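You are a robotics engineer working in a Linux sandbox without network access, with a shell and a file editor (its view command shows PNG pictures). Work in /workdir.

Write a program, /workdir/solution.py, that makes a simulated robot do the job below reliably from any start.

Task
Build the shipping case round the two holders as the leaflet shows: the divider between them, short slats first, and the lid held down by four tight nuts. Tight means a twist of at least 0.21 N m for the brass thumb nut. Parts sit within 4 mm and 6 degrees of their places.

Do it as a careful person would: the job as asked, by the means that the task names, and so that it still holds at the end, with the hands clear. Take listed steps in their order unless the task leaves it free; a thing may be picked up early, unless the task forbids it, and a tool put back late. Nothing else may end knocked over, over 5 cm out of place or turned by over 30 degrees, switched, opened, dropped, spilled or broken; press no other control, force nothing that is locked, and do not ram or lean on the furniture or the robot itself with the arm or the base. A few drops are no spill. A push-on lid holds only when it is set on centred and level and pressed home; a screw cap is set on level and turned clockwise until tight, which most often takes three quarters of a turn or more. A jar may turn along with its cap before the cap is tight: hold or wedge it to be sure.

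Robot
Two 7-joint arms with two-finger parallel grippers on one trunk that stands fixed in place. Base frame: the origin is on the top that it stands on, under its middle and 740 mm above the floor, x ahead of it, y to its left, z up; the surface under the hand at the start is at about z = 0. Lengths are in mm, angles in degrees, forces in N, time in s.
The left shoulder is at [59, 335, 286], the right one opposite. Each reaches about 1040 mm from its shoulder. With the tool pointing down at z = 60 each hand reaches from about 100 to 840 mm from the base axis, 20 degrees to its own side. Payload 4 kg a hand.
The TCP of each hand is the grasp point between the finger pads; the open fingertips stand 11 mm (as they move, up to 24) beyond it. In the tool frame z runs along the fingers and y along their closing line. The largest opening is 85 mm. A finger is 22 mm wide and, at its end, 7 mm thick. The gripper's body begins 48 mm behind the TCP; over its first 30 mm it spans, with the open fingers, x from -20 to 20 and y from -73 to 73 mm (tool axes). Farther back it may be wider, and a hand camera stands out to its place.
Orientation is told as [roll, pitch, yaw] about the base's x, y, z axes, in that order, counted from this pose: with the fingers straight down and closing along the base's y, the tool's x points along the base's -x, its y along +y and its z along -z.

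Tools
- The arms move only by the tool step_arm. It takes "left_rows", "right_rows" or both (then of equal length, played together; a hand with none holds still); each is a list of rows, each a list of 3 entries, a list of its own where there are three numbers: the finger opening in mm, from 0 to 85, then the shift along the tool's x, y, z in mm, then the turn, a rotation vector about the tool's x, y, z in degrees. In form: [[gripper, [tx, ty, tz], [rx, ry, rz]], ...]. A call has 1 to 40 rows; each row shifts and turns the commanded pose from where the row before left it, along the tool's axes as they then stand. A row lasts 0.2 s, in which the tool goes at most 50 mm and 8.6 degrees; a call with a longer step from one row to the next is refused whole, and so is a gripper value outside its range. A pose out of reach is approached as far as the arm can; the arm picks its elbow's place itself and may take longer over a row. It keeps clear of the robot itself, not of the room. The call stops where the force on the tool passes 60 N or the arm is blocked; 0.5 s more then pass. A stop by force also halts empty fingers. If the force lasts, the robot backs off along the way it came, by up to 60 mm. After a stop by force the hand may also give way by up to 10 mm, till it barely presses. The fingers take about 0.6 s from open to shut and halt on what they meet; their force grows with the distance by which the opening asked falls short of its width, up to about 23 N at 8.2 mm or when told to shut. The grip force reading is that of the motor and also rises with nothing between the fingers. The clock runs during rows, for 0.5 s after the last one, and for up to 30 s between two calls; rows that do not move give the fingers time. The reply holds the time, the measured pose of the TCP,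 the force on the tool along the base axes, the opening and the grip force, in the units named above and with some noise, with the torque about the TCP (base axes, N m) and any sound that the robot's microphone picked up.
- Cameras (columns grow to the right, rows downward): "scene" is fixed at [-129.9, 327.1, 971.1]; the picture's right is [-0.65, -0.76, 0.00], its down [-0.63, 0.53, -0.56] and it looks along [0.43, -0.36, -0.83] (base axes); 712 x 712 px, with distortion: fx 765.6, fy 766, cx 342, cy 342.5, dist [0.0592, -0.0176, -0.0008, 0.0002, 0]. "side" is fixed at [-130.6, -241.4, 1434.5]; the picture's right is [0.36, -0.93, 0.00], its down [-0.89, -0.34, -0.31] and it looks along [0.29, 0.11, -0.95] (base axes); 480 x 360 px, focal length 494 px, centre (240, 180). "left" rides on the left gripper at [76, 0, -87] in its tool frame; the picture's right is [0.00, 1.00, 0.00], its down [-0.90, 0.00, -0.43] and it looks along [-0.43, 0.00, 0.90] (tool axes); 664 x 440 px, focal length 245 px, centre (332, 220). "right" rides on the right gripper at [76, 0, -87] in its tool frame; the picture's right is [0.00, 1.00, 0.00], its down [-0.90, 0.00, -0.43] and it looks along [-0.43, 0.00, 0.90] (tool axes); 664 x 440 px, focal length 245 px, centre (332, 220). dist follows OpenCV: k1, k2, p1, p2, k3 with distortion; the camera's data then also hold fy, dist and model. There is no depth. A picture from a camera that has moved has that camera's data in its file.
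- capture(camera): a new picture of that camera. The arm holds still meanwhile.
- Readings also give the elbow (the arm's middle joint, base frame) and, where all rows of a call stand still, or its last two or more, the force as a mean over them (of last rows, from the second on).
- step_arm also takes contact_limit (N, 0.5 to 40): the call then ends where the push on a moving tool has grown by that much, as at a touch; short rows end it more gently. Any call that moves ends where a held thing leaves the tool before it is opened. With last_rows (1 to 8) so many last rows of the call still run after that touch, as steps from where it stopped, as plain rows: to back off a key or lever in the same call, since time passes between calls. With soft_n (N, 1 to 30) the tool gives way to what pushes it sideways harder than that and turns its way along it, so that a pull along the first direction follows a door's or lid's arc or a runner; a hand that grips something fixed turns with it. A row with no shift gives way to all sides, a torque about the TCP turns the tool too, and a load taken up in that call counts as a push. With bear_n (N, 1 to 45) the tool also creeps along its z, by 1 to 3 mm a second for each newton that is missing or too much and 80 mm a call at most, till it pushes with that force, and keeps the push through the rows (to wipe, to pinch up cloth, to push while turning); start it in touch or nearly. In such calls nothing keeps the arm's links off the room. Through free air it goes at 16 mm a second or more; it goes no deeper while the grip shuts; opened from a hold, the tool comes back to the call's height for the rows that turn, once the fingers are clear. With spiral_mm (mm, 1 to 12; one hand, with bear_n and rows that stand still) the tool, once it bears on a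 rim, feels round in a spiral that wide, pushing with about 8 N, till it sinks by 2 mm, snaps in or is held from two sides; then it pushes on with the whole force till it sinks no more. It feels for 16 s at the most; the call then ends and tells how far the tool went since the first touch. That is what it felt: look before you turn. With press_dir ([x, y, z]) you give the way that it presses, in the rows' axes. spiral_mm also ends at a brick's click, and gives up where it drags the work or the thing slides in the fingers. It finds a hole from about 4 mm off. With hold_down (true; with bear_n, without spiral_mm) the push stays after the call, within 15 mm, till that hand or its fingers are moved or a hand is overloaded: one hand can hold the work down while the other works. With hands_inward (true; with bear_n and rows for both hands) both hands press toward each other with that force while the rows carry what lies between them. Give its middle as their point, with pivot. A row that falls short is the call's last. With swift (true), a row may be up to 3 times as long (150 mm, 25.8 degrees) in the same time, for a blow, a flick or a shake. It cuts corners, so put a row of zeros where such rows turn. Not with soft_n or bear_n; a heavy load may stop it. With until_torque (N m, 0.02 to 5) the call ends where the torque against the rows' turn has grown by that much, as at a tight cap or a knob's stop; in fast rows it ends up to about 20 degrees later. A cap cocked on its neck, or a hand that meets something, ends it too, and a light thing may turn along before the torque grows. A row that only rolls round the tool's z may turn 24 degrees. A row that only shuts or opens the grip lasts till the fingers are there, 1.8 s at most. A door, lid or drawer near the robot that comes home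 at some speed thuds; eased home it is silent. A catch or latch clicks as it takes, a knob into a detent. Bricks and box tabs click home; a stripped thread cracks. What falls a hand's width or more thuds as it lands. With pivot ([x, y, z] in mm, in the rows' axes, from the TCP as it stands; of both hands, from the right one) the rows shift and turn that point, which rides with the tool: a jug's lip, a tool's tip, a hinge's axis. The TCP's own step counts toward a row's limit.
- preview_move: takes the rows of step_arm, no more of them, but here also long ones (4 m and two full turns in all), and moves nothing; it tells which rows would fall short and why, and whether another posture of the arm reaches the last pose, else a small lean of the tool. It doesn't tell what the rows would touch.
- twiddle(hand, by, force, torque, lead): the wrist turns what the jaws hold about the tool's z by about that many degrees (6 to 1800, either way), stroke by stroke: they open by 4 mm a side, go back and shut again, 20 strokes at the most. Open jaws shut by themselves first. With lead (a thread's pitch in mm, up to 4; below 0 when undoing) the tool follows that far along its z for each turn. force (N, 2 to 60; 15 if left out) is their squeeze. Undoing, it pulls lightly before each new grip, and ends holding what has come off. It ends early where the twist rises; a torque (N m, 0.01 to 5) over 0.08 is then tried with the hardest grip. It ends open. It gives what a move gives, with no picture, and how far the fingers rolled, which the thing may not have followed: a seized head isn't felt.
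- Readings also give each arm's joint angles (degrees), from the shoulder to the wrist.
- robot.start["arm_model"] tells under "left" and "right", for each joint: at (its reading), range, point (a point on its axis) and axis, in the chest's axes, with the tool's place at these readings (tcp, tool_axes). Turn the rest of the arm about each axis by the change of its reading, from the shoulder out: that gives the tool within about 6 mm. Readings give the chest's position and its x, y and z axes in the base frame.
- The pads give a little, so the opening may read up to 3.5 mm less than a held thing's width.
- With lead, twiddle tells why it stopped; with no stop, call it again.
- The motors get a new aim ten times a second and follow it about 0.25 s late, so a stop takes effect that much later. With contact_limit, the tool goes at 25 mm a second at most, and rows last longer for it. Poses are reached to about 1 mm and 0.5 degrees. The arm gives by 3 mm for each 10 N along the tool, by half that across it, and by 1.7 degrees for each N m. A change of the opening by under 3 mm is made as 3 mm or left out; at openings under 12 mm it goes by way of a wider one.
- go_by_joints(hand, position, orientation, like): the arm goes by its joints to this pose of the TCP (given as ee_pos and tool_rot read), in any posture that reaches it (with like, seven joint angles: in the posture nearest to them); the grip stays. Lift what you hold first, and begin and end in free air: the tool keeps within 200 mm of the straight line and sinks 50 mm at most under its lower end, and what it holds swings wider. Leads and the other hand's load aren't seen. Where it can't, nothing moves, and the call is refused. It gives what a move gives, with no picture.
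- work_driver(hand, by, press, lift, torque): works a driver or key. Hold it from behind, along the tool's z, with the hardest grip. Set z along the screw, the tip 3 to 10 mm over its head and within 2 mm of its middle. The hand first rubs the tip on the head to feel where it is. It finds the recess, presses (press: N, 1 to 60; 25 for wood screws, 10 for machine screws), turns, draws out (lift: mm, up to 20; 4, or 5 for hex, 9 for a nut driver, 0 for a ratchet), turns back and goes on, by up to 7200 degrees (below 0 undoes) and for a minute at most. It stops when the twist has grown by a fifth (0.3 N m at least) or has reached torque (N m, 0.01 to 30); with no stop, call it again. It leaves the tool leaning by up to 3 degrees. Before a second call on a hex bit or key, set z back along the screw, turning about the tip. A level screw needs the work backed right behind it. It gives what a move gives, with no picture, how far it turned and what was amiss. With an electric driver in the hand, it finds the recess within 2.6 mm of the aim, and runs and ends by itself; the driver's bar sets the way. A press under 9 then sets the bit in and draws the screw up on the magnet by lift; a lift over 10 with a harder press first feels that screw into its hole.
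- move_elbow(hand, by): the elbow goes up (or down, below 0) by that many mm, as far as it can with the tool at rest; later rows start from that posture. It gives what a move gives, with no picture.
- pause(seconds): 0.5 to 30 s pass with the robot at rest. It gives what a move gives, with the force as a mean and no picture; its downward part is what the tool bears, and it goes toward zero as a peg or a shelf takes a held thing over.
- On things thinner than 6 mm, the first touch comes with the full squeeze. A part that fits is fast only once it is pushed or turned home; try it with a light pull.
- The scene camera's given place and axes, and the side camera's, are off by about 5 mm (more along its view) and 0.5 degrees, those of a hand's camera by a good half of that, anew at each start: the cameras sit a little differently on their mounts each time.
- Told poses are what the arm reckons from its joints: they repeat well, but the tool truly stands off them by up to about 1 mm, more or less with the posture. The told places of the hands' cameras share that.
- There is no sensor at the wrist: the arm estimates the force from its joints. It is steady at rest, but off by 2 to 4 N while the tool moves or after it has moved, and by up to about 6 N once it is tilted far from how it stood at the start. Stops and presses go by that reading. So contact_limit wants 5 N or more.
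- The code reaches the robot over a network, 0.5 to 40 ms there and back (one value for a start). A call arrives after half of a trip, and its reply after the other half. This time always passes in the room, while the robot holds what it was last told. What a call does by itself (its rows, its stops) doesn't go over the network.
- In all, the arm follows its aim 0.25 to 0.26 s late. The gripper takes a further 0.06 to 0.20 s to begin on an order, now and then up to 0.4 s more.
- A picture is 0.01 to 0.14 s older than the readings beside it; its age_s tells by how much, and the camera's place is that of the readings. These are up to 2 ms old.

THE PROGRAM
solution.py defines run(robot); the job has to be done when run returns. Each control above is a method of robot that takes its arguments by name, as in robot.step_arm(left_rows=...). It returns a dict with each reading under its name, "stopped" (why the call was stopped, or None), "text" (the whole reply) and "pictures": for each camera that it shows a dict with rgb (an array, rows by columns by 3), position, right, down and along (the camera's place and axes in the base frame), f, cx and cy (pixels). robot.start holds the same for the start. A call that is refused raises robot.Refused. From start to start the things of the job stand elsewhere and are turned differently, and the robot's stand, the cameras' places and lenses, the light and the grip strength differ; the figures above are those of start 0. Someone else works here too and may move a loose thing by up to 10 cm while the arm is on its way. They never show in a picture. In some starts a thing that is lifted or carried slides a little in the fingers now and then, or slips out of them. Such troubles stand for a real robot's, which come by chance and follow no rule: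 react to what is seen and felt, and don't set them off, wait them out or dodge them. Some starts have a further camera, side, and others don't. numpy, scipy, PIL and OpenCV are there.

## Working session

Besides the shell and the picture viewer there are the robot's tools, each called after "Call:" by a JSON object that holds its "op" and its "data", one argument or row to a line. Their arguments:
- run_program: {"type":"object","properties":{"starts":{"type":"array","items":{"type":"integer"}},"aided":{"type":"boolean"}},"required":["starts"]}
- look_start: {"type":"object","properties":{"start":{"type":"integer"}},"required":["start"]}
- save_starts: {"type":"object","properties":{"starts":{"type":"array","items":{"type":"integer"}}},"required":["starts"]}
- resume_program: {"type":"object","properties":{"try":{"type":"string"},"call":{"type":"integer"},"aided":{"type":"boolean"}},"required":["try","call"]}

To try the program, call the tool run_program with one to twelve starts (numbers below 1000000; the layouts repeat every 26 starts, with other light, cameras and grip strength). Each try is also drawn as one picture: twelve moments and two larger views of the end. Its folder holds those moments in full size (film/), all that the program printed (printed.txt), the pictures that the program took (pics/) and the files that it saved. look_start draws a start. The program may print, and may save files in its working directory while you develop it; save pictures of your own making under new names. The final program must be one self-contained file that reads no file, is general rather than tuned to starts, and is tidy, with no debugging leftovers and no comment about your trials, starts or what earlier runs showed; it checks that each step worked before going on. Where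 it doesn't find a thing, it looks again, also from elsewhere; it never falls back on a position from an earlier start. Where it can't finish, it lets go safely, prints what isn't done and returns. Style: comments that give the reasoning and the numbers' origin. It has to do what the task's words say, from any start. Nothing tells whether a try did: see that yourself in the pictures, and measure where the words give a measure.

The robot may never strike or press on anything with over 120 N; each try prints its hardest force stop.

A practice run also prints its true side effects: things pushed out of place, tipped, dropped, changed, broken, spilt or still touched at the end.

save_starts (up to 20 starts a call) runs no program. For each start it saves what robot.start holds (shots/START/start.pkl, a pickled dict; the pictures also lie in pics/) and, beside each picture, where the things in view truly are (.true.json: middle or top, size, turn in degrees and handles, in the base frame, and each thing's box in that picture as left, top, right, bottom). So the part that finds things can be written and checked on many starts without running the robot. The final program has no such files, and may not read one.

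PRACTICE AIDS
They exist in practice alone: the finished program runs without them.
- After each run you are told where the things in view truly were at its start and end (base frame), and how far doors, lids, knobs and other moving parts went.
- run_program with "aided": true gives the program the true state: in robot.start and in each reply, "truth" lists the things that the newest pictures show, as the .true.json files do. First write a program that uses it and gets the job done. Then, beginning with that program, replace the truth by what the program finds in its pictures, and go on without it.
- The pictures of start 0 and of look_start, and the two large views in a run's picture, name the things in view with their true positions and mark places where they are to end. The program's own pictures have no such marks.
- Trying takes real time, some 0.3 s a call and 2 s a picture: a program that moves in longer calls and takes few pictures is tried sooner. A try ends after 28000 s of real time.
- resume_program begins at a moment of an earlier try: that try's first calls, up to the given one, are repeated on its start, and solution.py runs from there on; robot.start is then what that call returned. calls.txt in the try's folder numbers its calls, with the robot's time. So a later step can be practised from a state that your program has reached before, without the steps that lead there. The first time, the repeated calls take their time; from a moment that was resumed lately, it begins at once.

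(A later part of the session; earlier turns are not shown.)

```bash
cd /workdir && sed -n 1,480p dev/p4_job.py
```

```text
# ---------------------------------------------------------------- planning

def pinch(bottom, top, width, tilt):
    """The tool on an upright bar: as deep as 3 mm over its bottom, so that the bar doesn't swing
    in the pads (which are 22 mm wide), and leaning by tilt with the pads centred on the bar."""
    tip = bottom + 3 + 11 * np.sin(np.radians(tilt))
    return pose(-(top - tip) / 2 * np.tan(np.radians(tilt)), 0, tip, pitch=tilt) @ DOWN @ pose(z=-tip_reach(width))


def grasps(shape, awkward):
    """Tool poses in the part's frame, each with a cost. A lean of about 20 degrees lifts the camera
    over the part, and lets the arm fold far enough to reach the table beside its own shoulder.
    The awkward ones are for a part that can't be had by the others."""
    turns, offsets = [pose(), pose(yaw=180)], (-30, 30) if awkward else (0,)
    if shape is HOLDER:                 # by a wide board, which leans outward
        wall = pose(0, 35.6, 140, roll=-HOLDER_TAPER)
        return [(turn @ wall @ flip @ pose(pitch=tilt) @ DOWN, abs(tilt) / 30)
                for turn in turns for flip in turns for tilt in ((-15, 27) if awkward else (0, 15))]
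    if shape is DIVIDER:
        return [(turn @ pose(z=DIVIDER_HEIGHT - 2, pitch=tilt) @ DOWN, 0)
                for turn in turns for tilt in ((-18, 18) if awkward else (0,))]
    if shape is NUT:
        return [(pose(yaw=yaw) @ pinch(-0.5, NUT_HEIGHT, shape.width, tilt), tilt / 15)
                for yaw in range(0, 360, 20) for tilt in ((15, 28) if awkward else (0,))]
    bottom, top = (LID_THICKNESS, HANDLE_TOP) if shape is LID else (0, SLAT_HEIGHT)
    return [(turn @ pose(x=offset) @ pinch(bottom, top, shape.width, tilt), abs(tilt - 20) / 25)
            for turn in turns for offset in offsets for tilt in (0, 10, 20, 27, 34)]


def odd_grasps(part):
    """Every way to close the fingers on a part, however it lies: the tool's pose in the part's
    frame, the width gripped, and a cost for leaning, for gripping off the middle and for a shallow grip."""
    middle = part.shape.edges[:, :3].mean(axis=0)
    for hold, width in part.shape.holds:
        for pitch, yaw, depth in itertools.product(range(0, 360, 15), (0, 180), (-1, 2.5, 6, 10)):
            grasp = hold @ pose(pitch=pitch) @ pose(z=depth - tip_reach(width), yaw=yaw)
            lean = 1 + (part.pose @ grasp)[2, 2]
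            yield grasp, width, 4 * lean + np.linalg.norm(hold[:3, 3] - middle) / 50 + (10 - depth) / 8


def tipping_grasps(shape):
    """The ways to grip a fallen nut so that it can be set down a quarter turn nearer to upright: the tool's pose,
    the width gripped, a cost, and the nut as it is to rest then, both posed in its present frame. The tool leans
    one way to take it and the other way to set it down; both times a corner of the pads is 2 mm over the table."""
    k = NUT_SHAPES.index(shape)
    for yaw in range(0, 1 if shape.period else 360, 20):
        tipped = Part(NUT_SHAPES[k - 1], pose(yaw=yaw) @ NUT_LIES[k] @ inverse(NUT_LIES[k - 1]))
        for lean, flip in ((60, 0), (50, 0), (40, 180), (30, 180)):
            after, before = 2 + 11 * np.cos(np.radians(lean)), 2 + 11 * np.sin(np.radians(lean))
            tip = pose(yaw=yaw) @ pose(after - carry(NUT_LIES[k - 1], 10 * Z)[2], 0, before, pitch=lean)
            yield tip @ pose(z=tip_reach(NUT.width), yaw=flip) @ DOWN, NUT.width, (60 - lean) / 20, tipped


def prying_grasps():
    """The ways to grip the divider where it lies with an edge off the table: the tool's pose, the width gripped,
    a cost, and the grasp that comes of it. One finger goes under that edge and both close on it askew; as it is
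    lifted it turns flat to the pads. Pads with a friction of 0.6 would squeeze it out from 62 degrees on."""
    rims = [pose(x, 0, DIVIDER_HEIGHT, pitch=180) for x in (-36, 0, 36)]
    rims += [pose(50 * side, 0, z, pitch=-90 * side) for side in (-1, 1) for z in (70, 90, 110, 128)]
    for end, rim, under, askew, depth, yaw in itertools.product((pose(), DIVIDER.flip), rims, (-1, 1),
                                                                (20, 32, 44, 55), (7, 12), (0, 180)):
        width = (DIVIDER.width + depth * np.sin(np.radians(askew))) / np.cos(np.radians(askew))
        corner = end @ rim @ pose(y=under * DIVIDER.width / 2, roll=-under * askew)
        yield (corner @ pose(0, -under * width / 2, depth - tip_reach(width), yaw=yaw), width,
               (askew / 45) ** 4 + (12 - depth) / 5, rim @ pose(z=depth - tip_reach(DIVIDER.width), yaw=yaw))


def upward(tool):
    """The steepest way up in the plane of the pads: along it the fingers slide clear of a part."""
    return unit(Z - tool[2, 1] * tool[:3, 1])


# meeting: where the hand holds the part out and the grasp by which the other one takes it, if it changes hands;
# tipped: how it is set down again, if it is a fallen nut; settled: the grasp that it turns into, if it is pried up;
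# shove: the shift by which it is only pushed, if it has no room for the fingers
Plan = collections.namedtuple("Plan", "cost arm part grasp width opening meeting tipped settled shove",
                              defaults=[None] * 4)


class Step:
    """One part to put in. seat is its pose in the case's frame; its underside meets what guides
    it at the height entry, and it is let go at the height release."""

    def __init__(self, shape, seat, entry, release=None):
        self.shape, self.seat, self.entry = shape, seat, entry
        self.release = seat[2, 3] if release is None else release


class Tightening:
    """A nut on its rod that is to be run down to its seat and tightened."""
    shape = None

    def __init__(self, seat):
        self.seat, self.down = seat, False


def leaflet_steps():
    steps = [Step(DIVIDER, pose(z=FLOOR_TOP), RAIL_TOP)]
    steps += [Step(HOLDER, pose(0, side * HOLDER_Y, FLOOR_TOP), BLOCK_TOP) for side in (1, -1)]
    # No finger fits beside the holders, so a slat is let go just over their rims, once the rods
    # are right through it; they guide it the rest of the way.
    free = HOLDER_HEIGHT + FLOOR_TOP - 1
    for layer in range(3):
        z = FLOOR_TOP + 2 * layer * SLAT_HEIGHT
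        steps += [Step(SHORT, pose(0, side * ROD_Y, z), ROD_TOP, free) for side in (1, -1)]
        steps += [Step(LONG, pose(side * ROD_X, 0, z + SLAT_HEIGHT, yaw=90), ROD_TOP, free) for side in (1, -1)]
    steps.append(Step(LID, pose(z=LID_SEAT, yaw=90), ROD_TOP))
    for x, y in RODS:
        steps += [Step(NUT, pose(x, y, THREAD_TOP), ROD_TOP), Tightening(pose(x, y, NUT_SEAT))]
    return steps


# x, y, z, pitch and yaw for the left hand, mirrored for the right one. The camera looks on its half
# of the table from all round, which is what shows how it is mounted.
SURVEY = [(400, 470, 270, 25, 10), (500, 400, 320, 15, 70), (420, 430, 290, 0, 150),
          (410, 250, 260, 10, 130), (330, 170, 270, 20, 60), (480, 130, 330, 20, 0)]
# How far a fit may move a part between the flat pads, if it is held fast and if it has slid
STEADY, SLID = (1.0, 0.7, 0.7, 0.3, 0.3, 0.4), (4, 1.0, 3, 0.3, 4, 0.5)
NEARLY = (1, 1, 0.3, 0.1, 0.1, 0.5)     # how far a fit may move the case once it is nearly right
SEATED = (1.5, 1.5, 1, 0.5, 0.5, 1)     # the play that a part has in the case
ASTRAY = (3, 3, 3, 2, 2, 2)             # how far a fit may move a part that may lie any way
HOVER, STAND_OFF = 42, 130              # a hand pauses this far from a part, and from the other hand's
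TIGHT, TWIST_NOISE = 0.21, 0.07         # N m: what the task asks of a nut, and the scatter of a reading
STROKE = 330                            # the last joint's range is 350 degrees
BOARDS = [HOLDER, DIVIDER, LID, SHORT, LONG]        # the tall ones are looked for first, since they hide the others


# ---------------------------------------------------------------- the job

class Job:
    def __init__(self, robot):
        self.arms = [Arm(robot, "right"), Arm(robot, "left")]
        self.mishaps = (Trouble, robot.Refused)
        self.steps = leaflet_steps()    # those still to do
        self.case = None
        self.built = []                 # parts in the case, posed in its frame
        self.tight = []                 # tightenings that no later one has put in doubt
        self.loose = []                 # parts on the table
        self.fixed = joined()           # all else that takes up room
        self.stale = list(self.arms)    # the arms whose half of the table wants a new look
        self.busy = self.arms[0]
        self.taken_from = None          # where the part in the fingers lay, unless it has changed hands
        self.awaited = None             # the step whose part has been over its place, but not yet seen in it
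        self.tried = []                 # the grasps that were tried for this step
        self.setbacks = 0               # of this step
        # The arms' columns, the camera mast and the wall behind the table
        for x, y, _ in [arm.shoulder for arm in self.arms] + [(0, 0, 0)]:
            self.keep_clear_of(box((x - 50, x + 50), (y - 50, y + 50), (0, 340)))
        self.keep_clear_of(box((670, 900), (-1000, 1000), (0, 1000)))

    # ---- what is where

    def keep_clear_of(self, solid):
        self.fixed = joined(self.fixed, solid)
        for arm in self.arms:
            arm.keep_out = self.fixed

    def in_case(self):
        return moved(solids_of(self.built), self.case.pose)

    def obstacles(self, but=None):
        parts = [part for part in self.loose + [self.case] if part is not but]
        return joined(solids_of(parts), self.in_case(), self.fixed)

    def lying(self, shape):
        return [part for part in self.loose if part.shape.name == shape.name]

    def missing(self, shape):
        return sum(step.shape is shape for step in self.steps) - len(self.lying(shape))

    def lid_is_on(self):
        return any(part.shape is LID for part in self.built)

    def other(self, arm):
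        return self.arms[arm is self.arms[0]]

    def make_way_for(self, arm):
        self.busy = arm
        self.other(arm).park()

    def survey(self, arm):
        """Looks over the arm's half of the table and notes afresh what lies there. After each
        setback it looks from other places."""
        self.make_way_for(arm)
        arm.grip, views = 85.0, []
        aside = carry(pose(yaw=137 * self.setbacks), min(12 * self.setbacks, 36) * X)
        tools = [pose(x, y * arm.side, z, 0, pitch, yaw * arm.side) @ DOWN for x, y, z, pitch, yaw in SURVEY]
        if arm.slipped_at is not None:  # and from all round the place where something fell
            spot = pose(np.clip(arm.slipped_at[0], 340, 440), np.clip(arm.slipped_at[1], -520, 520), 310)
            middle = arm.middle_yaw(spot @ DOWN)
            tools += [spot @ pose(yaw=middle - turn * arm.side) @ pose(x=-90) @ DOWN for turn in range(150, -151, -60)]
        for tool in (shifted(tool, aside) for tool in tools):
            if arm.strain(tool) < 1:
                arm.travel(tool)
                views.append(arm.look())
        if not arm.calibrated:
            arm.mount, sightings = calibrate(views)
            if sightings < 25:
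                raise Trouble(f"the {arm.name} camera saw too few holes to be calibrated")
            arm.calibrated = True
            for view in views:
                view.camera = view.told @ twist(arm.mount)
        self.find_case(views)
        self.find_parts(arm, views)
        if self.other(arm).calibrated:  # both halves have been seen
            self.find_strays(views)
        if self.awaited:
            self.find_in_case(self.awaited, views)
        if all(self.missing(shape) <= 0 for shape in ([NUT] if self.lid_is_on() else BOARDS)):
            arm.slipped_at = None

    def outline(self):
        """The parts in it hide more and more of the case, so it is looked for by all that shows from above."""
        rows = np.vstack([placed(part.shape.edges, part.pose) for part in [Part(CASE, pose())] + self.built])
        return Shape("case", [rows[~hidden(rows[:, :3], 2000 * Z, solids_of(self.built))]])

    def find_case(self, views):
        whole, fits = self.outline(), []
        guesses = [part.pose for part in candidates(whole, views, (230, 580, -300, 300), 6)]
        for guess in guesses + ([self.case.resting()] if self.case else []):
            guess = guess @ pose(yaw=180 * (guess[0, 0] < 0))       # it looks the same both ways round
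            solids = moved(solids_of(self.built), guess)
            nearer = fit(whole, guess, views, solids=solids, reaches=(10, 7, 4)).resting()
            fits += [fit(whole, start, views, solids=solids) for start in (guess, nearer)]
        best = max(fits, key=lambda part: part.support, default=None)
        if best is None or best.support < CASE.least:
            raise Trouble("the case wasn't found")
        best.shape = CASE
        if self.case is None:           # the leaflet stands behind it, a little to a side, and leans back
            fits = [fit(LEAFLET, pose(*best.pose[:2, 3] + (94, aside), pitch=30), views, (6, 6, 0.1, 0.1, 0.5, 1),
                        best.solids(), FAR) for aside in range(-80, 81, 8)]
            self.keep_clear_of(max(fits, key=lambda part: part.support).solids())
        self.case = best

    def find_parts(self, arm, views):
        middle = self.case.pose[1, 3]
        region = (110, 660, *sorted(middle + np.array([-110, TABLE_Y + 30]) * arm.side))
        self.loose = [part for part in self.loose if (part.pose[1, 3] - middle) * arm.side < 0]
        for shape in BOARDS + [NUT]:
            count = sum(step.shape is shape for step in self.steps)
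            if count == 0:
                continue
            others = [part for part in self.loose if part not in self.lying(shape)]
            solids = joined(solids_of(others), self.in_case(), self.case.solids(), self.fixed)
            guesses = candidates(shape, views, region, 2 * count + 5)
            if self.lid_is_on():        # from now on a nut may have fallen
                guesses += nut_candidates(views, region, solids)
            for part in detect(guesses, views, count, solids):
                self.loose = [old for old in self.loose if old in others or apart(old.pose, part.pose) > 12] + [part]

    def find_strays(self, views):
        """A part that is missing has fallen over, or onto something. There its edges may show poorly,
        so less is asked of them once the work has got stuck."""
        shapes = [shape for shape in BOARDS if self.missing(shape) > 0]
        strays = stray_edges(views, self.loose, self.obstacles()) if shapes else []
        leniency = 0.04 * np.clip(self.setbacks - 2, 0, 3)
        for shape in shapes:
            self.loose += detect_astray(shape, views, strays, self.missing(shape), self.obstacles(), leniency)
        x, y, _ = self.case.pose[:3, 3]
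        for level, dx, dy in ((NUT_SEAT, 70, 108), (LID_SEAT + HANDLE_TOP, 14, 54)):      # the lid and its handle
            if self.lid_is_on() and self.missing(NUT) > 0:
                guesses = nut_candidates(views, (x - dx, x + dx, y - dy, y + dy), self.obstacles(), level)
                self.loose += detect(guesses, views, self.missing(NUT), self.obstacles())

    def find_in_case(self, step, views):
        """A part that was lost over its place counts as put in if it shows there more plainly than anywhere else."""
        seat, others = self.case.pose @ step.seat, sum(later.shape is step.shape for later in self.steps) - 1
        rivals = [part for part in self.lying(step.shape) if apart(part.pose, seat) > 8]
        rivals.sort(key=lambda part: -part.support)
        if self.in_place(step, views, [part.support for part in rivals[others:]]):
            self.loose = [part for part in self.loose if part not in self.lying(step.shape)] + rivals[:others]
            self.finish(step)

    @staticmethod
    def locate_part(part, views, solids):
        """Brings the pose of a loose part up to date."""
        new = fit(part.shape, part.resting(), views, ASTRAY if part.astray else LYING, solids, FAR)
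        if new.support < part.shape.least - (0.2 if part.astray else 0.1) or woodenness(new, views, solids) < 0.6:
            raise Trouble(f"the {part.shape.name} isn't where it was")
        part.pose = new.pose

    def locate_case(self, views):
        """Brings the case's pose up to date. The newest picture has to bear that out by itself, if
        it shows enough, or else the case was moved after the others were taken. Once the lid is on,
        only the rods' tips are left of its own edges: enough to take up the lid's play, but no more."""
        solids, shape = self.in_case(), self.outline() if self.lid_is_on() else CASE
        new = fit(shape, self.case.resting(), views, solids=solids, reaches=FAR)
        support = new.support
        if len(views) > 1 and len(usable_edges(views[-1], shape.edges, new.pose, solids)) > 40:
            support = fit(shape, new.pose, views[-1:], NEARLY, solids, (2.5, 1.5, 1.5)).support
        if min(support, new.support) < CASE.least:
            raise Trouble("the case isn't where it was")
        if shape is not CASE:
            guesses = [new.pose @ pose(*(HOLE_RADIUS - ROD_RADIUS) * way) for way in (0 * X, X, -X, Y, -Y)]
            new = max((fit(CASE, guess, views, NEARLY, solids) for guess in guesses), key=lambda part: part.support)
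        self.case = new

    @staticmethod
    def locate_load(arm):
        """Takes a picture and finds how the part now lies in the fingers. One picture tells little of
        its depth and swing between the pads, so it counts as unmoved unless another pose fits better,
        and the more so the farther off that is."""
        view = arm.look()
        shape, held, inside = arm.load.shape, arm.load.pose, [view.in_hand()]
        best = fit(shape, held, inside, STEADY)
        down = unit(-arm.tool[2, :3] * (1, 0, 1))       # the way its weight draws it between the pads
        guesses = [pose(*slide * down + 12 * Z, pitch=swing) @ pose(z=-12) @ held
                   for slide in (0, 6, 12) for swing in ((0, -8, 8, -16, 16) if best.support < 0.6 else (0,))]

        def merit(part):
            change = np.linalg.norm(untwist(inverse(held) @ part.pose).reshape(2, 3), axis=1)
            return part.support - change @ (0.005, 0.025)

        other = max((fit(shape, guess, inside, SLID, reaches=(10, *FAR)) for guess in guesses), key=merit)
        if merit(other) > merit(best) + 0.08:
            best = other
        if best.support < 0.35:
            raise Trouble(f"the {shape.name} can't be made out in the fingers")
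        arm.load, view.load = best, best.solids()
        return view

    # ---- taking a part from the table

    def tool_at(self, seat, held, height):
        """The tool's pose that has the held part over its seat, with its underside at that height."""
        return self.case.pose @ shifted(seat, (height - seat[2, 3]) * Z) @ inverse(held)

    def seats(self, arm, step, held):
        """The part fits either way round (a nut any way): for each way that the arm can manage in
        this grip, its cost, the tool's yaw and the seat."""
        options = []
        solids = joined(self.case.solids(), self.in_case(), self.fixed)
        for yaw in range(0, 360, step.shape.period or 20):
            seat = step.seat @ pose(yaw=yaw)
            low, high = (self.tool_at(seat, held, z) for z in (step.release, TRAVEL_Z + 10))
            strain = max(arm.strain(low), arm.strain(high))
            if strain < 1 and clearance(carry(low, hand_points(round(step.shape.width) + 8)), solids) > 0.5:
                options.append((3 * strain ** 12, arm.yaw(high), seat))
        return options

    @staticmethod
    def easiest(seats, yaw):
        """Cost and pose of the best of the seats for a tool that comes from this yaw."""
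        return min(((cost + abs(there - yaw) / 400, seat) for cost, there, seat in seats),
                   key=lambda option: option[0], default=(np.inf, None))

    def approaches(self, arm, part, grasp, width):
        """The finger openings that have room on the way to this grasp, each after its cost. The tool
        leans by 63 degrees at most, which keeps the wrist and the forearm above the table's things."""
        frame = part.resting()
        tool = frame @ grasp
        if tool[2, 2] > -0.45 or carry(tool, hand_points(round(width)))[:, 2].min() < 1.5:
            return
        strain = max(arm.strain(tool), arm.strain(shifted(tool, TRAVEL_Z * Z)))
        if strain > 1:
            return
        repeats = sum(3 * (not differ(tool, earlier)) + (apart(tool, earlier) < 20) / 2 for earlier in self.tried)
        way, solids = [shifted(tool, back * upward(tool)) for back in (0, HOVER / 2, HOVER)], self.obstacles(but=part)
        own = np.vstack([carry(inverse(there) @ frame, part.shape.edges[:, :3]) for there in way])
        for opening in {min(round(width) + spare, 85) for spare in (20, 13, 8, 6)}:
            points = np.vstack([carry(there, hand_points(opening)) for there in way])
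            room = min(clearance(points, solids), (opening - width) / 2)
            # The fingers' tapered backs may nudge a neighbour by 2 mm.
            if room > -2 and points[:, 2].min() > 1.5 and clearance(own, hand_solids(opening)) > 1:
                yield 3 * strain ** 12 + repeats + 7 / (room + 2.5), opening

    def in_reach(self, arm, parts):
        """The parts on the arm's side of the case, or on it."""
        return [part for part in parts if arm.calibrated and (part.pose[1, 3] - self.case.pose[1, 3]) * arm.side > -110]

    def direct_plans(self, step, parts, awkward):
        """The ways for one hand to take one of the parts and set it in."""
        width = step.shape.width
        for arm in self.arms:
            near = self.in_reach(arm, parts)
            for grasp, cost in grasps(step.shape, awkward) if near else []:
                seats = self.seats(arm, step, inverse(grasp))
                for part in near if seats else []:
                    effort = cost + self.easiest(seats, arm.yaw(part.pose @ grasp))[0]
                    effort += 2 * (step.shape is NUT and step.seat[1, 3] * arm.side < 0)    # each hand its own rods
                    for more, opening in self.approaches(arm, part, grasp, width):
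                        yield Plan(effort + more, arm, part, grasp, width, opening)

    def tipping_plans(self, nuts):
        """The ways to take one of the nuts that don't lie upright. If it can't be tipped where it is,
        it is first moved as it lies."""
        for arm in self.arms:
            for nut in self.in_reach(arm, nuts):
                moves = [(grasp, width, 6 + cost, Part(nut.shape, pose())) for grasp, width, cost in odd_grasps(nut)]
                for grasp, width, cost, tipped in [*tipping_grasps(nut.shape), *moves]:
                    for more, opening in self.approaches(arm, nut, grasp, width):
                        yield Plan(3 + cost + more, arm, nut, grasp, width, opening, tipped=tipped)

    def takes(self, arm, step):
        """The grasps in which the arm can set the step's part in, each with a cost."""
        return [(take, cost + awkward) for awkward in (False, True) for take, cost in grasps(step.shape, awkward)
                if self.seats(arm, step, inverse(take))]

    def meetings(self, plan, takes):
        """The plan with each of the ways to pass its part on to the other hand, which may use one of the takes. The
        hands meet over the middle of the table, pointing down and toward each other, each wrist on its own side."""
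        giver, taker, width = plan.arm, self.other(plan.arm), round(plan.part.shape.width)
        grasp = plan.grasp if plan.settled is None else plan.settled
        for take, cost in takes:
            room = min(clearance(carry(inverse(grasp) @ take @ pose(z=-back), hand_points(width + 20)),
                                 hand_solids(plan.opening)) for back in (0, HOVER / 2))
            wrists, ahead = carry(grasp, -WRIST * Z) - carry(take, -WRIST * Z), grasp[:3, 2] + take[:3, 2]
            if room < 10 or np.linalg.norm(wrists) < 220 or np.linalg.norm(ahead) < 0.05:
                continue
            turn = Rotation.align_vectors([giver.side * Y, -Z], [wrists, ahead], [np.inf, 1])[0]
            facing = twist(np.r_[0, 0, 0, turn.as_rotvec(degrees=True)]) @ pose(*-take[:3, 3])
            for x, z, yaw in itertools.product((340, 420), (340, 420), (-30, 0, 30)):
                frame = pose(x, 0, z, yaw=yaw) @ facing
                strain = max(arm.strain(frame @ tool @ pose(z=-back)) for back in (0, STAND_OFF)
                             for arm, tool in ((giver, grasp), (taker, take)))
                if strain < 0.95:
                    yield plan._replace(cost=plan.cost + cost + 3 * strain ** 6 + 20 / room + abs(yaw) / 100,
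                                        meeting=(frame @ grasp, take))

    def two_handed_plans(self, step, parts):
        """The best few ways for one hand to take a part as it can and pass it to the other."""
        for arm in self.arms:
            takes = self.takes(self.other(arm), step)
            picks = [Plan(cost + more, arm, part, grasp, width, opening)
                     for part in self.in_reach(arm, parts) for grasp, width, cost in odd_grasps(part)
                     for more, opening in sorted(self.approaches(arm, part, grasp, width))[:1]]
            ways = (list(self.meetings(plan, takes)) for plan in sorted(picks, key=lambda plan: plan.cost))
            yield from itertools.chain(*itertools.islice(filter(None, ways), 20))

    def prying_plans(self, step, parts):
        """The ways to pry up the divider. Unless that is by an end, the other hand has to take it over."""
        for arm in self.arms:
            takes = self.takes(self.other(arm), step)
            for part, (grasp, width, cost, settled) in itertools.product(self.in_reach(arm, parts), prying_grasps()):
                for more, opening in sorted(self.approaches(arm, part, grasp, width))[:1]:
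                    plan = Plan(2 + cost + more, arm, part, grasp, width, opening, settled=settled)
                    upright = settled[2, 2] < -0.9 and self.seats(arm, step, inverse(settled))
                    yield from [plan] if upright else self.meetings(plan, takes)

    def shoving_plans(self, slats):
        """The ways to push one of the slats along by its end, until it stands out past what lies beside it. It has
        to stay on the table, where an arm can fold to it. The nearly shut fingers go 7 mm down its end face."""
        for arm in self.arms:
            for slat, way, shift in itertools.product(self.in_reach(arm, slats), (-1, 1), (40, 75, 110)):
                frame, solids = slat.resting(), self.obstacles(but=slat)
                points, shove = carry(frame, slat.shape.edges[:, :3]), way * shift * unit(frame[:3, 0] * (1, 1, 0))
                room = min(clearance(points + part_way, solids) for part_way in np.linspace(0 * X, shove, 9))
                x, y, _ = (points + shove - self.case.pose[1, 3] * Y).T
                if room < min(clearance(points, solids), 4) - 2 or x.mean() < 200 or np.abs(y).max() > TABLE_Y:
                    continue
                end = pose(*points.mean(axis=0)[:2], points[:, 2].max() - 7, yaw=angles(frame)[2])
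                for aside, yaw in itertools.product((-5, 0, 5), (0, 180)):
                    tool = end @ pose(-way * (slat.shape.feet[0, 0] + 31), aside, tip_reach(6), yaw=yaw) @ DOWN
                    there, grasp = shifted(tool, shove), inverse(frame) @ tool
                    if arm.strain(there) < 1 and clearance(carry(there, hand_points(6)), solids) > 2:
                        yield from (Plan(5 - shift / 100 + more, arm, slat, grasp, 0, opening, shove=shove)
                                    for more, opening in self.approaches(arm, slat, grasp, 0) if opening == 6)

    def plan(self, step):
        """The simplest plan with most room to spare. The less simple ones count too after setbacks, or if
        it costs over 5, which is when the fingers would rub. A part that has gone astray is taken first,
        since it may lie on others."""
        def poor():
            return all(plan.cost > 5 for plan in plans)

        parts = self.lying(step.shape)
        for group in ([part for part in parts if part.astray and self.setbacks < 4], parts):
            ready = [part for part in group if part.shape is step.shape]
            plans = list(self.direct_plans(step, ready, False))
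            if poor() or self.setbacks > 1:
                plans += self.direct_plans(step, ready, True)
            if ready and (poor() or self.setbacks > 2):
                plans += self.two_handed_plans(step, ready)
            if step.shape is DIVIDER and poor():
                plans += self.prying_plans(step, [part for part in group if part.astray])
            if step.shape in (SHORT, LONG) and group is parts and poor():
                plans += self.shoving_plans(group)
            plans += self.tipping_plans([part for part in group if part not in ready])
            if plans:
                return min(plans, key=lambda plan: plan.cost)
```

```bash
cd /workdir && sed -n 480,850p dev/p4_job.py
```

```text
                return min(plans, key=lambda plan: plan.cost)
        raise Trouble(f"no {step.shape.name} can be had")

    def seize(self, arm, part, grasp, width, back, solids):
        """Closes the fingers on the part, coming from the direction back. It may have been moved since
        it was last seen, so it is found again from afar, from close by and between the open fingers."""
        def aim(distance=0):
            return shifted(part.pose @ grasp, distance * back)

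        views = [arm.look()]
        self.locate_part(part, views, solids)
        if np.linalg.norm((aim(HOVER) - arm.tool)[:3, 3]) > 20:
            arm.move(aim(HOVER))
            views.append(arm.look())
            self.locate_part(part, views[-1:], solids)
            self.locate_part(part, views, solids)
        if arm.feel(aim()):
            raise Trouble(f"the fingers met something on the way to the {part.shape.name}")
        self.locate_part(part, [arm.look()] + views[-1:], solids)
        if np.linalg.norm((aim() - arm.tool)[:3, 3]) > 1.2:
            arm.feel(aim())
        arm.set_grip(0)
        # A part that is gripped askew begins to turn flat; a tapered one is met where it is widest.
        if not (width + part.shape.width) / 2 - 2.8 < arm.opening < 1.07 * width + 2.8:
            raise Trouble(f"the fingers didn't close on the {part.shape.name}")
        # Closing has squared the part to the pads; only its place in their plane is as it was.
        x, _, z, _, swing, _ = untwist(inverse(arm.tool) @ aim())
        arm.load = Part(part.shape, pose(x, 0, z, pitch=swing) @ inverse(grasp))

    def nut_way(self, arm):
        """A nut that falls bounces and rolls, and under the leaflet it can't be had. So it is first drawn
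        back from the leaflet and then brought up to the case, and low over the table if there is room."""
        x, y, _ = (self.case.pose - arm.tool)[:3, 3]
        back, along = min(x, 0) * X, (y - np.clip(y, -PLATE_Y - 110, PLATE_Y + 110)) * Y
        shifts = [*np.linspace(0, back, 5), *np.linspace(back, back + along, 5)[1:]]
        bulk, solids = arm.bulk(), self.obstacles()
        for lift in (40 * Z, TRAVEL_Z * Z):
            way = [shifted(arm.tool, lift + shift) for shift in shifts]
            tools = way + [arm.aloft(way[-1])]
            if all(arm.strain(tool) < 1 and clearance(carry(tool, bulk), solids) > 4 for tool in tools):
                return way
        return []

    def pick(self, plan):
        arm, part, tool = plan.arm, plan.part, plan.part.resting() @ plan.grasp
        self.make_way_for(arm)
        self.tried.append(tool)
        self.loose.remove(part)
        arm.grip = float(plan.opening)
        arm.travel(arm.aloft(shifted(tool, HOVER * upward(tool))))
        self.seize(arm, part, plan.grasp, plan.width, upward(tool), self.obstacles())
        self.taken_from = part.pose
        if plan.settled is not None:
            arm.load.pose = inverse(plan.settled)
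        if part.shape is DIVIDER and not part.astray:       # its stand stays behind
            self.keep_clear_of(box((-45, 45), (-18, 18), (-STAND_BOTTOM, 22), part.pose))
        if not part.astray:
            way = [shifted(arm.tool, 25 * Z)] + (self.nut_way(arm) if part.shape is NUT else [])
            arm.move(*way, arm.aloft(way[-1]))
        elif arm.feel(arm.aloft(shifted(arm.tool, 30 * Z)), 2 * TOUCH):
            raise Trouble(f"the {part.shape.name} is caught on something")

    def push_along(self, plan):
        arm, part = plan.arm, plan.part
        self.make_way_for(arm)
        self.tried.append(part.resting() @ plan.grasp)
        arm.grip = float(plan.opening)
        arm.travel(shifted(self.tried[-1], HOVER * Z))
        self.locate_part(part, [arm.look()], self.obstacles(but=part))
        if arm.feel(part.resting() @ plan.grasp):
            raise Trouble(f"the fingers met something on the way to the {part.shape.name}")
        arm.feel(shifted(arm.tool, plan.shove))
        arm.move(shifted(arm.tool, -5 * unit(plan.shove)))
        self.survey(arm)

    def hand_over(self, giver, tool, take):
        """The giver holds its part out at that pose and the other hand takes it over."""
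        taker = self.other(giver)
        giver.travel(tool)
        with contextlib.suppress(Trouble):      # its own camera may have it edge-on; the taker looks in any case
            self.locate_load(giver)
        part = Part(giver.load.shape, giver.tool @ giver.load.pose, astray=True)
        try:
            taker.grip = part.shape.width + 20
            taker.travel(part.pose @ take @ pose(z=-STAND_OFF))
            self.seize(taker, part, take, part.shape.width, -taker.tool[:3, 2],
                       moved(hand_solids(round(giver.opening)), giver.tool))
            giver.load, self.taken_from, self.busy = None, None, taker
        finally:
            empty = taker if giver.load else giver
            empty.set_grip(min(empty.opening + 16, 85))
            empty.move(empty.tool @ pose(z=-STAND_OFF))
            empty.park()

    def fetch(self, step):
        """Gets a part for the step into the hand that is to set it in, and gives that arm. A slat that is
        hemmed in is freed first, and a fallen nut is righted; either takes three moves at most."""
        for _ in range(4):
            plan = self.plan(step)
            if plan.shove is not None:
                self.push_along(plan)
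                continue
            self.pick(plan)
            if plan.meeting:
                self.hand_over(plan.arm, *plan.meeting)
            if not plan.tipped:
                return self.busy
            plan.arm.load, self.taken_from = Part(plan.tipped.shape, plan.arm.load.pose @ plan.tipped.pose), None
            self.loose.append(self.put_back(plan.arm))
            self.clear_hands()
        raise Trouble(f"the {step.shape.name} still can't be taken as it lies")

    # ---- putting it in

    def vantages(self, arm, view, hover):
        """Poses near hover from which, with that from hover itself, the camera sees all four rods
        past the fingers and their load. A nut is kept from over the gap behind the case."""
        rods = carry(self.case.pose, [(x, y, z) for x, y in RODS for z in np.linspace(40, ROD_TOP - 2, 24)])
        corners = carry(arm.load.pose, 1.25 * arm.load.shape.feet)

        def sight(tool):
            there = view.from_tool(tool)
            return (there.sees(rods, self.in_case()) / np.linalg.norm(rods - there.eye, axis=1)).reshape(4, -1).sum(1)

        aside = range(-150, 151, 50)
        tools = [shifted(hover, shift) for shift in itertools.product(aside, aside, (15, 70))]
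        farthest = max(hover[0, 3], self.case.pose[0, 3] + ROD_X) if arm.load.shape is NUT else np.inf
        tools = [tool for tool in tools if arm.strain(tool) < 0.97 and arm.polar(tool)[0] > UPRIGHT
                 and tool[0, 3] <= farthest
                 and clearance(carry(tool, np.vstack([hand_points(20), corners])), self.fixed) > 30]
        sights, seen, chosen = [sight(tool) for tool in tools], sight(hover), []
        while tools and len(chosen) < 2 and (not chosen or seen.min() < 0.02):
            k = np.argmax([np.sum(np.sqrt(seen + more)) for more in sights])
            chosen.append(tools.pop(k))
            seen = seen + sights.pop(k)
        return sorted(chosen, key=lambda tool: apart(tool, arm.tool))

    def misfit(self, arm, seat):
        """How far the held part's feet are off their places sideways, and their heights."""
        feet = carry(inverse(self.case.pose) @ arm.tool @ arm.load.pose, arm.load.shape.feet)
        return np.linalg.norm((feet - carry(seat, arm.load.shape.feet))[:, :2], axis=1).max(), feet[:, 2]

    def line_up(self, arm, step):
        """Brings the held part to just over where it begins to engage; gives the seat aimed at."""
        view = self.locate_load(arm)
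        _, seat = self.easiest(self.seats(arm, step, arm.load.pose), arm.yaw(arm.tool))
        if seat is None:
            raise Trouble(f"the {step.shape.name} can't be brought to its place in this grip")
        views = []
        for tool in self.vantages(arm, view, self.tool_at(seat, arm.load.pose, TRAVEL_Z)):
            arm.travel(tool)
            views.append(arm.look())
        self.locate_case(views)
        self.awaited = step
        arm.travel(self.tool_at(seat, arm.load.pose, TRAVEL_Z))
        views.append(self.locate_load(arm))
        self.locate_case(views)
        if step.entry < ROD_TOP:
            if arm.feel(self.tool_at(seat, arm.load.pose, step.entry + 16)):
                raise Trouble(f"the {step.shape.name} met something on its way down")
            self.locate_case(views + [self.locate_load(arm)])
        # The joints stick by about 0.6 mm, so the aim is corrected in short moves that all go down.
        for gap in (9, 5, 3, 2):
            arm.feel(self.tool_at(seat, arm.load.pose, step.entry + gap))
            if gap < 9 and self.misfit(arm, seat)[0] < 0.8:
                break
        return seat

    def insert(self, arm, step):
        """Lowers the held part onto what guides it and lets go; False if it didn't engage."""
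        seat = self.line_up(arm, step)
        drops = step.release > step.seat[2, 3]
        for force in (TOUCH, 1.5 * TOUCH, 2 * TOUCH):
            arm.feel(self.tool_at(seat, arm.load.pose, step.release - (0 if drops else 3)), force)
            self.locate_load(arm)
            off, heights = self.misfit(arm, seat)
            if off < 4 and heights.max() < step.release + (8 if drops else 4):
                arm.load = None
                arm.set_grip(step.shape.width + 8)
                arm.move(arm.aloft(shifted(arm.tool, 30 * Z)))
                return True
            if off > 4 or heights.min() > step.entry - 4:
                break                   # it stands on the rim; if it only rubs, it is aimed anew and pushed on
        arm.feel(shifted(arm.tool, (step.entry + 5 - heights.min()) * Z), 2 * TOUCH)
        arm.move(arm.aloft(arm.tool))
        return False

    def in_place(self, step, views, to_beat=()):
        """Whether the pictures show the step's part in the case. The divider may lean in its slot until the
        holders stand beside it, and a slat may hang askew on the rods until the next layer lands on it."""
        leans = [pose(roll=lean) for lean in ((0, 1.5, -1.5, 3, -3, 4.5, -4.5) if step.shape is DIVIDER else (0,))]
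        lifts = np.arange(8, step.release - step.seat[2, 3] + 1, 8)
        hangs = [pose(z=lift, pitch=lean) for lift in lifts for lean in (0, 3.5, -3.5)]
        seat, least = self.case.pose @ step.seat, max([0.6, *to_beat])
        return any(fit(step.shape, seat @ guess, views, SEATED, self.in_case()).support > least
                   for guess in leans + hangs)

    def put_in(self, step):
        arm = self.fetch(step)
        if not any(self.insert(arm, step) for _ in range(4)):
            raise Trouble(f"the {step.shape.name} doesn't go in")
        if not self.in_place(step, [arm.look()]):
            arm.move(shifted(arm.tool, (-40, 0, 40)))
            if not self.in_place(step, [arm.look()]):
                raise Trouble(f"the {step.shape.name} isn't to be seen in its place")

    # ---- the nuts

    @staticmethod
    def holds_fast(arm):
        """Turns the nut with the full grip, in small steps. Once it stands still, its corners (it is 2 mm
        wider over them, every 45 degrees) force the pads apart. The twist is greatest as they leave a flat,
        so when they have passed from one corner to the next, the nut has had all that the fingers can
        give. Gives the greatest twist read, or None if the nut just turned on."""
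        openings, twists, fast = [arm.opening], [], False
        while len(twists) < 7 or (len(twists) < 30 and (np.ptp(openings[-8:]) > 0.7 or max(twists[-2:]) > 0.3)):
            arm.roll(7, THREAD_PITCH)
            fast |= any(min(corner, arm.opening) > flat + 1 for corner, flat in itertools.combinations(openings, 2))
            openings.append(arm.opening)
            twists.append(arm.twist)
            if fast and max(twists) > TIGHT + TWIST_NOISE:
                break
        return max(twists) if fast else None

    def locate_nut(self, step, views, play):
        """The nut on its rod, at whatever height; play is how far off the rod's place it may be."""
        guesses = [self.case.pose @ shifted(step.seat, lift * Z) for lift in (0, 4, THREAD_TOP - NUT_SEAT)]
        nut = max((fit(NUT, guess, views, (play, play, 4, 0.3, 0.3, 0.01), reaches=FAR)
                   for guess in guesses), key=lambda part: part.support)
        if nut.support < NUT.least - 0.1:
            raise Trouble("the nut isn't to be seen on its rod")
        return nut.pose

    def tighten(self, step):
        """Runs the nut down and tightens it, in strokes as long as the wrist's range."""
        arm = max(self.arms, key=lambda arm: arm.side * step.seat[1, 3])
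        self.make_way_for(arm)
        grasp = self.case.pose @ step.seat @ pinch(0.5, NUT_HEIGHT, NUT.width, 0)
        first_yaw = arm.middle_yaw(grasp) + STROKE / 2 + 8 * arm.side

        def turned():
            return (first_yaw - arm.yaw(arm.tool) + 10) % 360 - 10

        def check_hold():
            if abs(arm.opening - NUT.width - 1) > 3:
                raise Trouble("the fingers have no hold on the nut")

        def look_from_both_sides():
            """Two pictures half a turn apart place the nut against the very axis that the hand turns about."""
            views = [arm.look()]
            arm.roll(-turned() if turned() > 130 else 180)
            return self.locate_nut(step, views + [arm.look()], 3)

        arm.grip = NUT.width + 9
        arm.travel(pose(*grasp[:3, 3] + 40 * Z, yaw=first_yaw - 180) @ DOWN)
        nut = look_from_both_sides()
        grasp = pose(*nut[:2, 3], grasp[2, 3], yaw=first_yaw) @ DOWN
        # Until it is nearly down by its height in the pictures, or the twist rises, it is just spun. After that the
        # strokes are short: fingers that slip round and round a tight nut squeeze it out, and the case with it.
        to_go, stiff = 0 if step.down else 360 * (nut[2, 3] - NUT_SEAT) / THREAD_PITCH, False
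        for _ in range(30):             # seven whole strokes take it down
            if arm.feel(grasp):
                raise Trouble("the fingers met something beside the nut")
            arm.set_grip(0)
            check_hold()
            wary = stiff or to_go < STROKE
            reached = self.holds_fast(arm) if wary else None
            if reached is not None:
                break
            self.steps += self.tight    # it draws the stack together, which may slacken the others
            self.tight = []
            stiff = arm.roll(70 if wary else STROKE, THREAD_PITCH, until_torque=3.6 * TWIST_NOISE)
            check_hold()
            to_go -= turned()
            arm.set_grip(NUT.width + 9)
            arm.roll(-turned())
        else:
            raise Trouble("the nut doesn't get tight")
        arm.set_grip(NUT.width + 9)
        arm.move(shifted(arm.tool, 40 * Z))
        gap = look_from_both_sides()[2, 3] - NUT_SEAT
        print(f"A nut stands fast at {reached:.2f} N m, {gap:.1f} mm from its seat.")
        if gap > 3:
            raise Trouble("the nut binds before it is down")
        if reached < TIGHT:
            raise Trouble("the fingers slip on the nut before it is tight")
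        step.down = True

    # ---- the whole job

    def finish(self, step):
        self.steps.remove(step)
        self.awaited, self.tried, self.setbacks = None, [], 0
        if isinstance(step, Tightening):
            self.tight.append(step)
            next(part for part in self.built if part.shape is NUT and apart(part.pose, step.seat) < 1).pose = step.seat
        else:
            self.built.append(Part(step.shape, step.seat))
        if step.shape is LID:           # nuts are small and hide easily; now the table is clear
            self.stale = list(self.arms)

    def free_place(self, arm):
        """Where the held part has most room on the table, and can well be taken up again."""
        solids, bulk, held = self.obstacles(), arm.bulk(), inverse(arm.load.pose)
        onward = [grasp for grasp, *_ in tipping_grasps(arm.load.shape)] if arm.load.shape is NUT_SHAPES[1] else [held]

        def merit(place):
            def strain(grasp):
                return max(arm.strain(place @ grasp), arm.strain(shifted(place @ grasp, TRAVEL_Z * Z)))
            return clearance(carry(place @ held, bulk), solids) - 300 * max(strain(held), min(map(strain, onward))) ** 8

        ys = self.case.pose[1, 3] + arm.side * np.linspace(200, TABLE_Y - PLATE_Y, 6)
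        return max((pose(x, y, yaw=yaw) for x in range(250, 551, 60) for y in ys for yaw in range(0, 360, 45)),
                   key=merit)

    def put_back(self, arm):
        """Sets the held part down, where it was taken from if that will do, and gives it as it then lies.
        It goes down slowly all the way, since it may hang otherwise than is thought."""
        self.make_way_for(arm)
        load, place = arm.load, self.free_place(arm) if self.taken_from is None else self.taken_from
        arm.travel(arm.aloft(place @ inverse(load.pose)))
        self.awaited = None
        arm.feel(shifted(place @ inverse(load.pose), -2 * Z))
        arm.load = None
        return Part(load.shape, place)

    def clear_hands(self):
        """Empties the hands and lifts them."""
        for arm in self.arms:
            if arm.load:
                self.put_back(arm)
            if arm.grip == 0:
                arm.set_grip(min(arm.opening + 9, 85))
            if differ(arm.tool, arm.aloft(arm.tool)):
                arm.move(arm.aloft(arm.tool))

    def attempt(self):
        """Does the next step, after a new look round if one is due."""
        try:
            self.clear_hands()
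            while self.stale:
                self.survey(self.stale[0])
                self.stale = [arm for arm in self.stale if arm is not self.busy]
            step = self.steps[0]
            if isinstance(step, Tightening):
                self.tighten(step)
            else:
                self.put_in(step)
            self.finish(step)
        except self.mishaps as trouble:
            print(f"Looking again: {trouble}.")
            self.setbacks += 1
            other = self.other(self.busy)
            self.stale = [self.busy, other] if other in self.stale or self.setbacks > 1 else [self.busy]

    def run(self):
        while self.steps and self.setbacks < 7:
            self.attempt()
        try:
            self.clear_hands()
            for arm in self.arms:
                arm.park()
        except self.mishaps as trouble:
            print(f"The hands couldn't be put away: {trouble}.")
        left = [step.shape.name if step.shape else "tightening of a nut" for step in self.steps]
        print(f"Not done: {', '.join(left)}." if left else "The case is built and its four nuts are tight.")


def run(robot):
    Job(robot).run()
```

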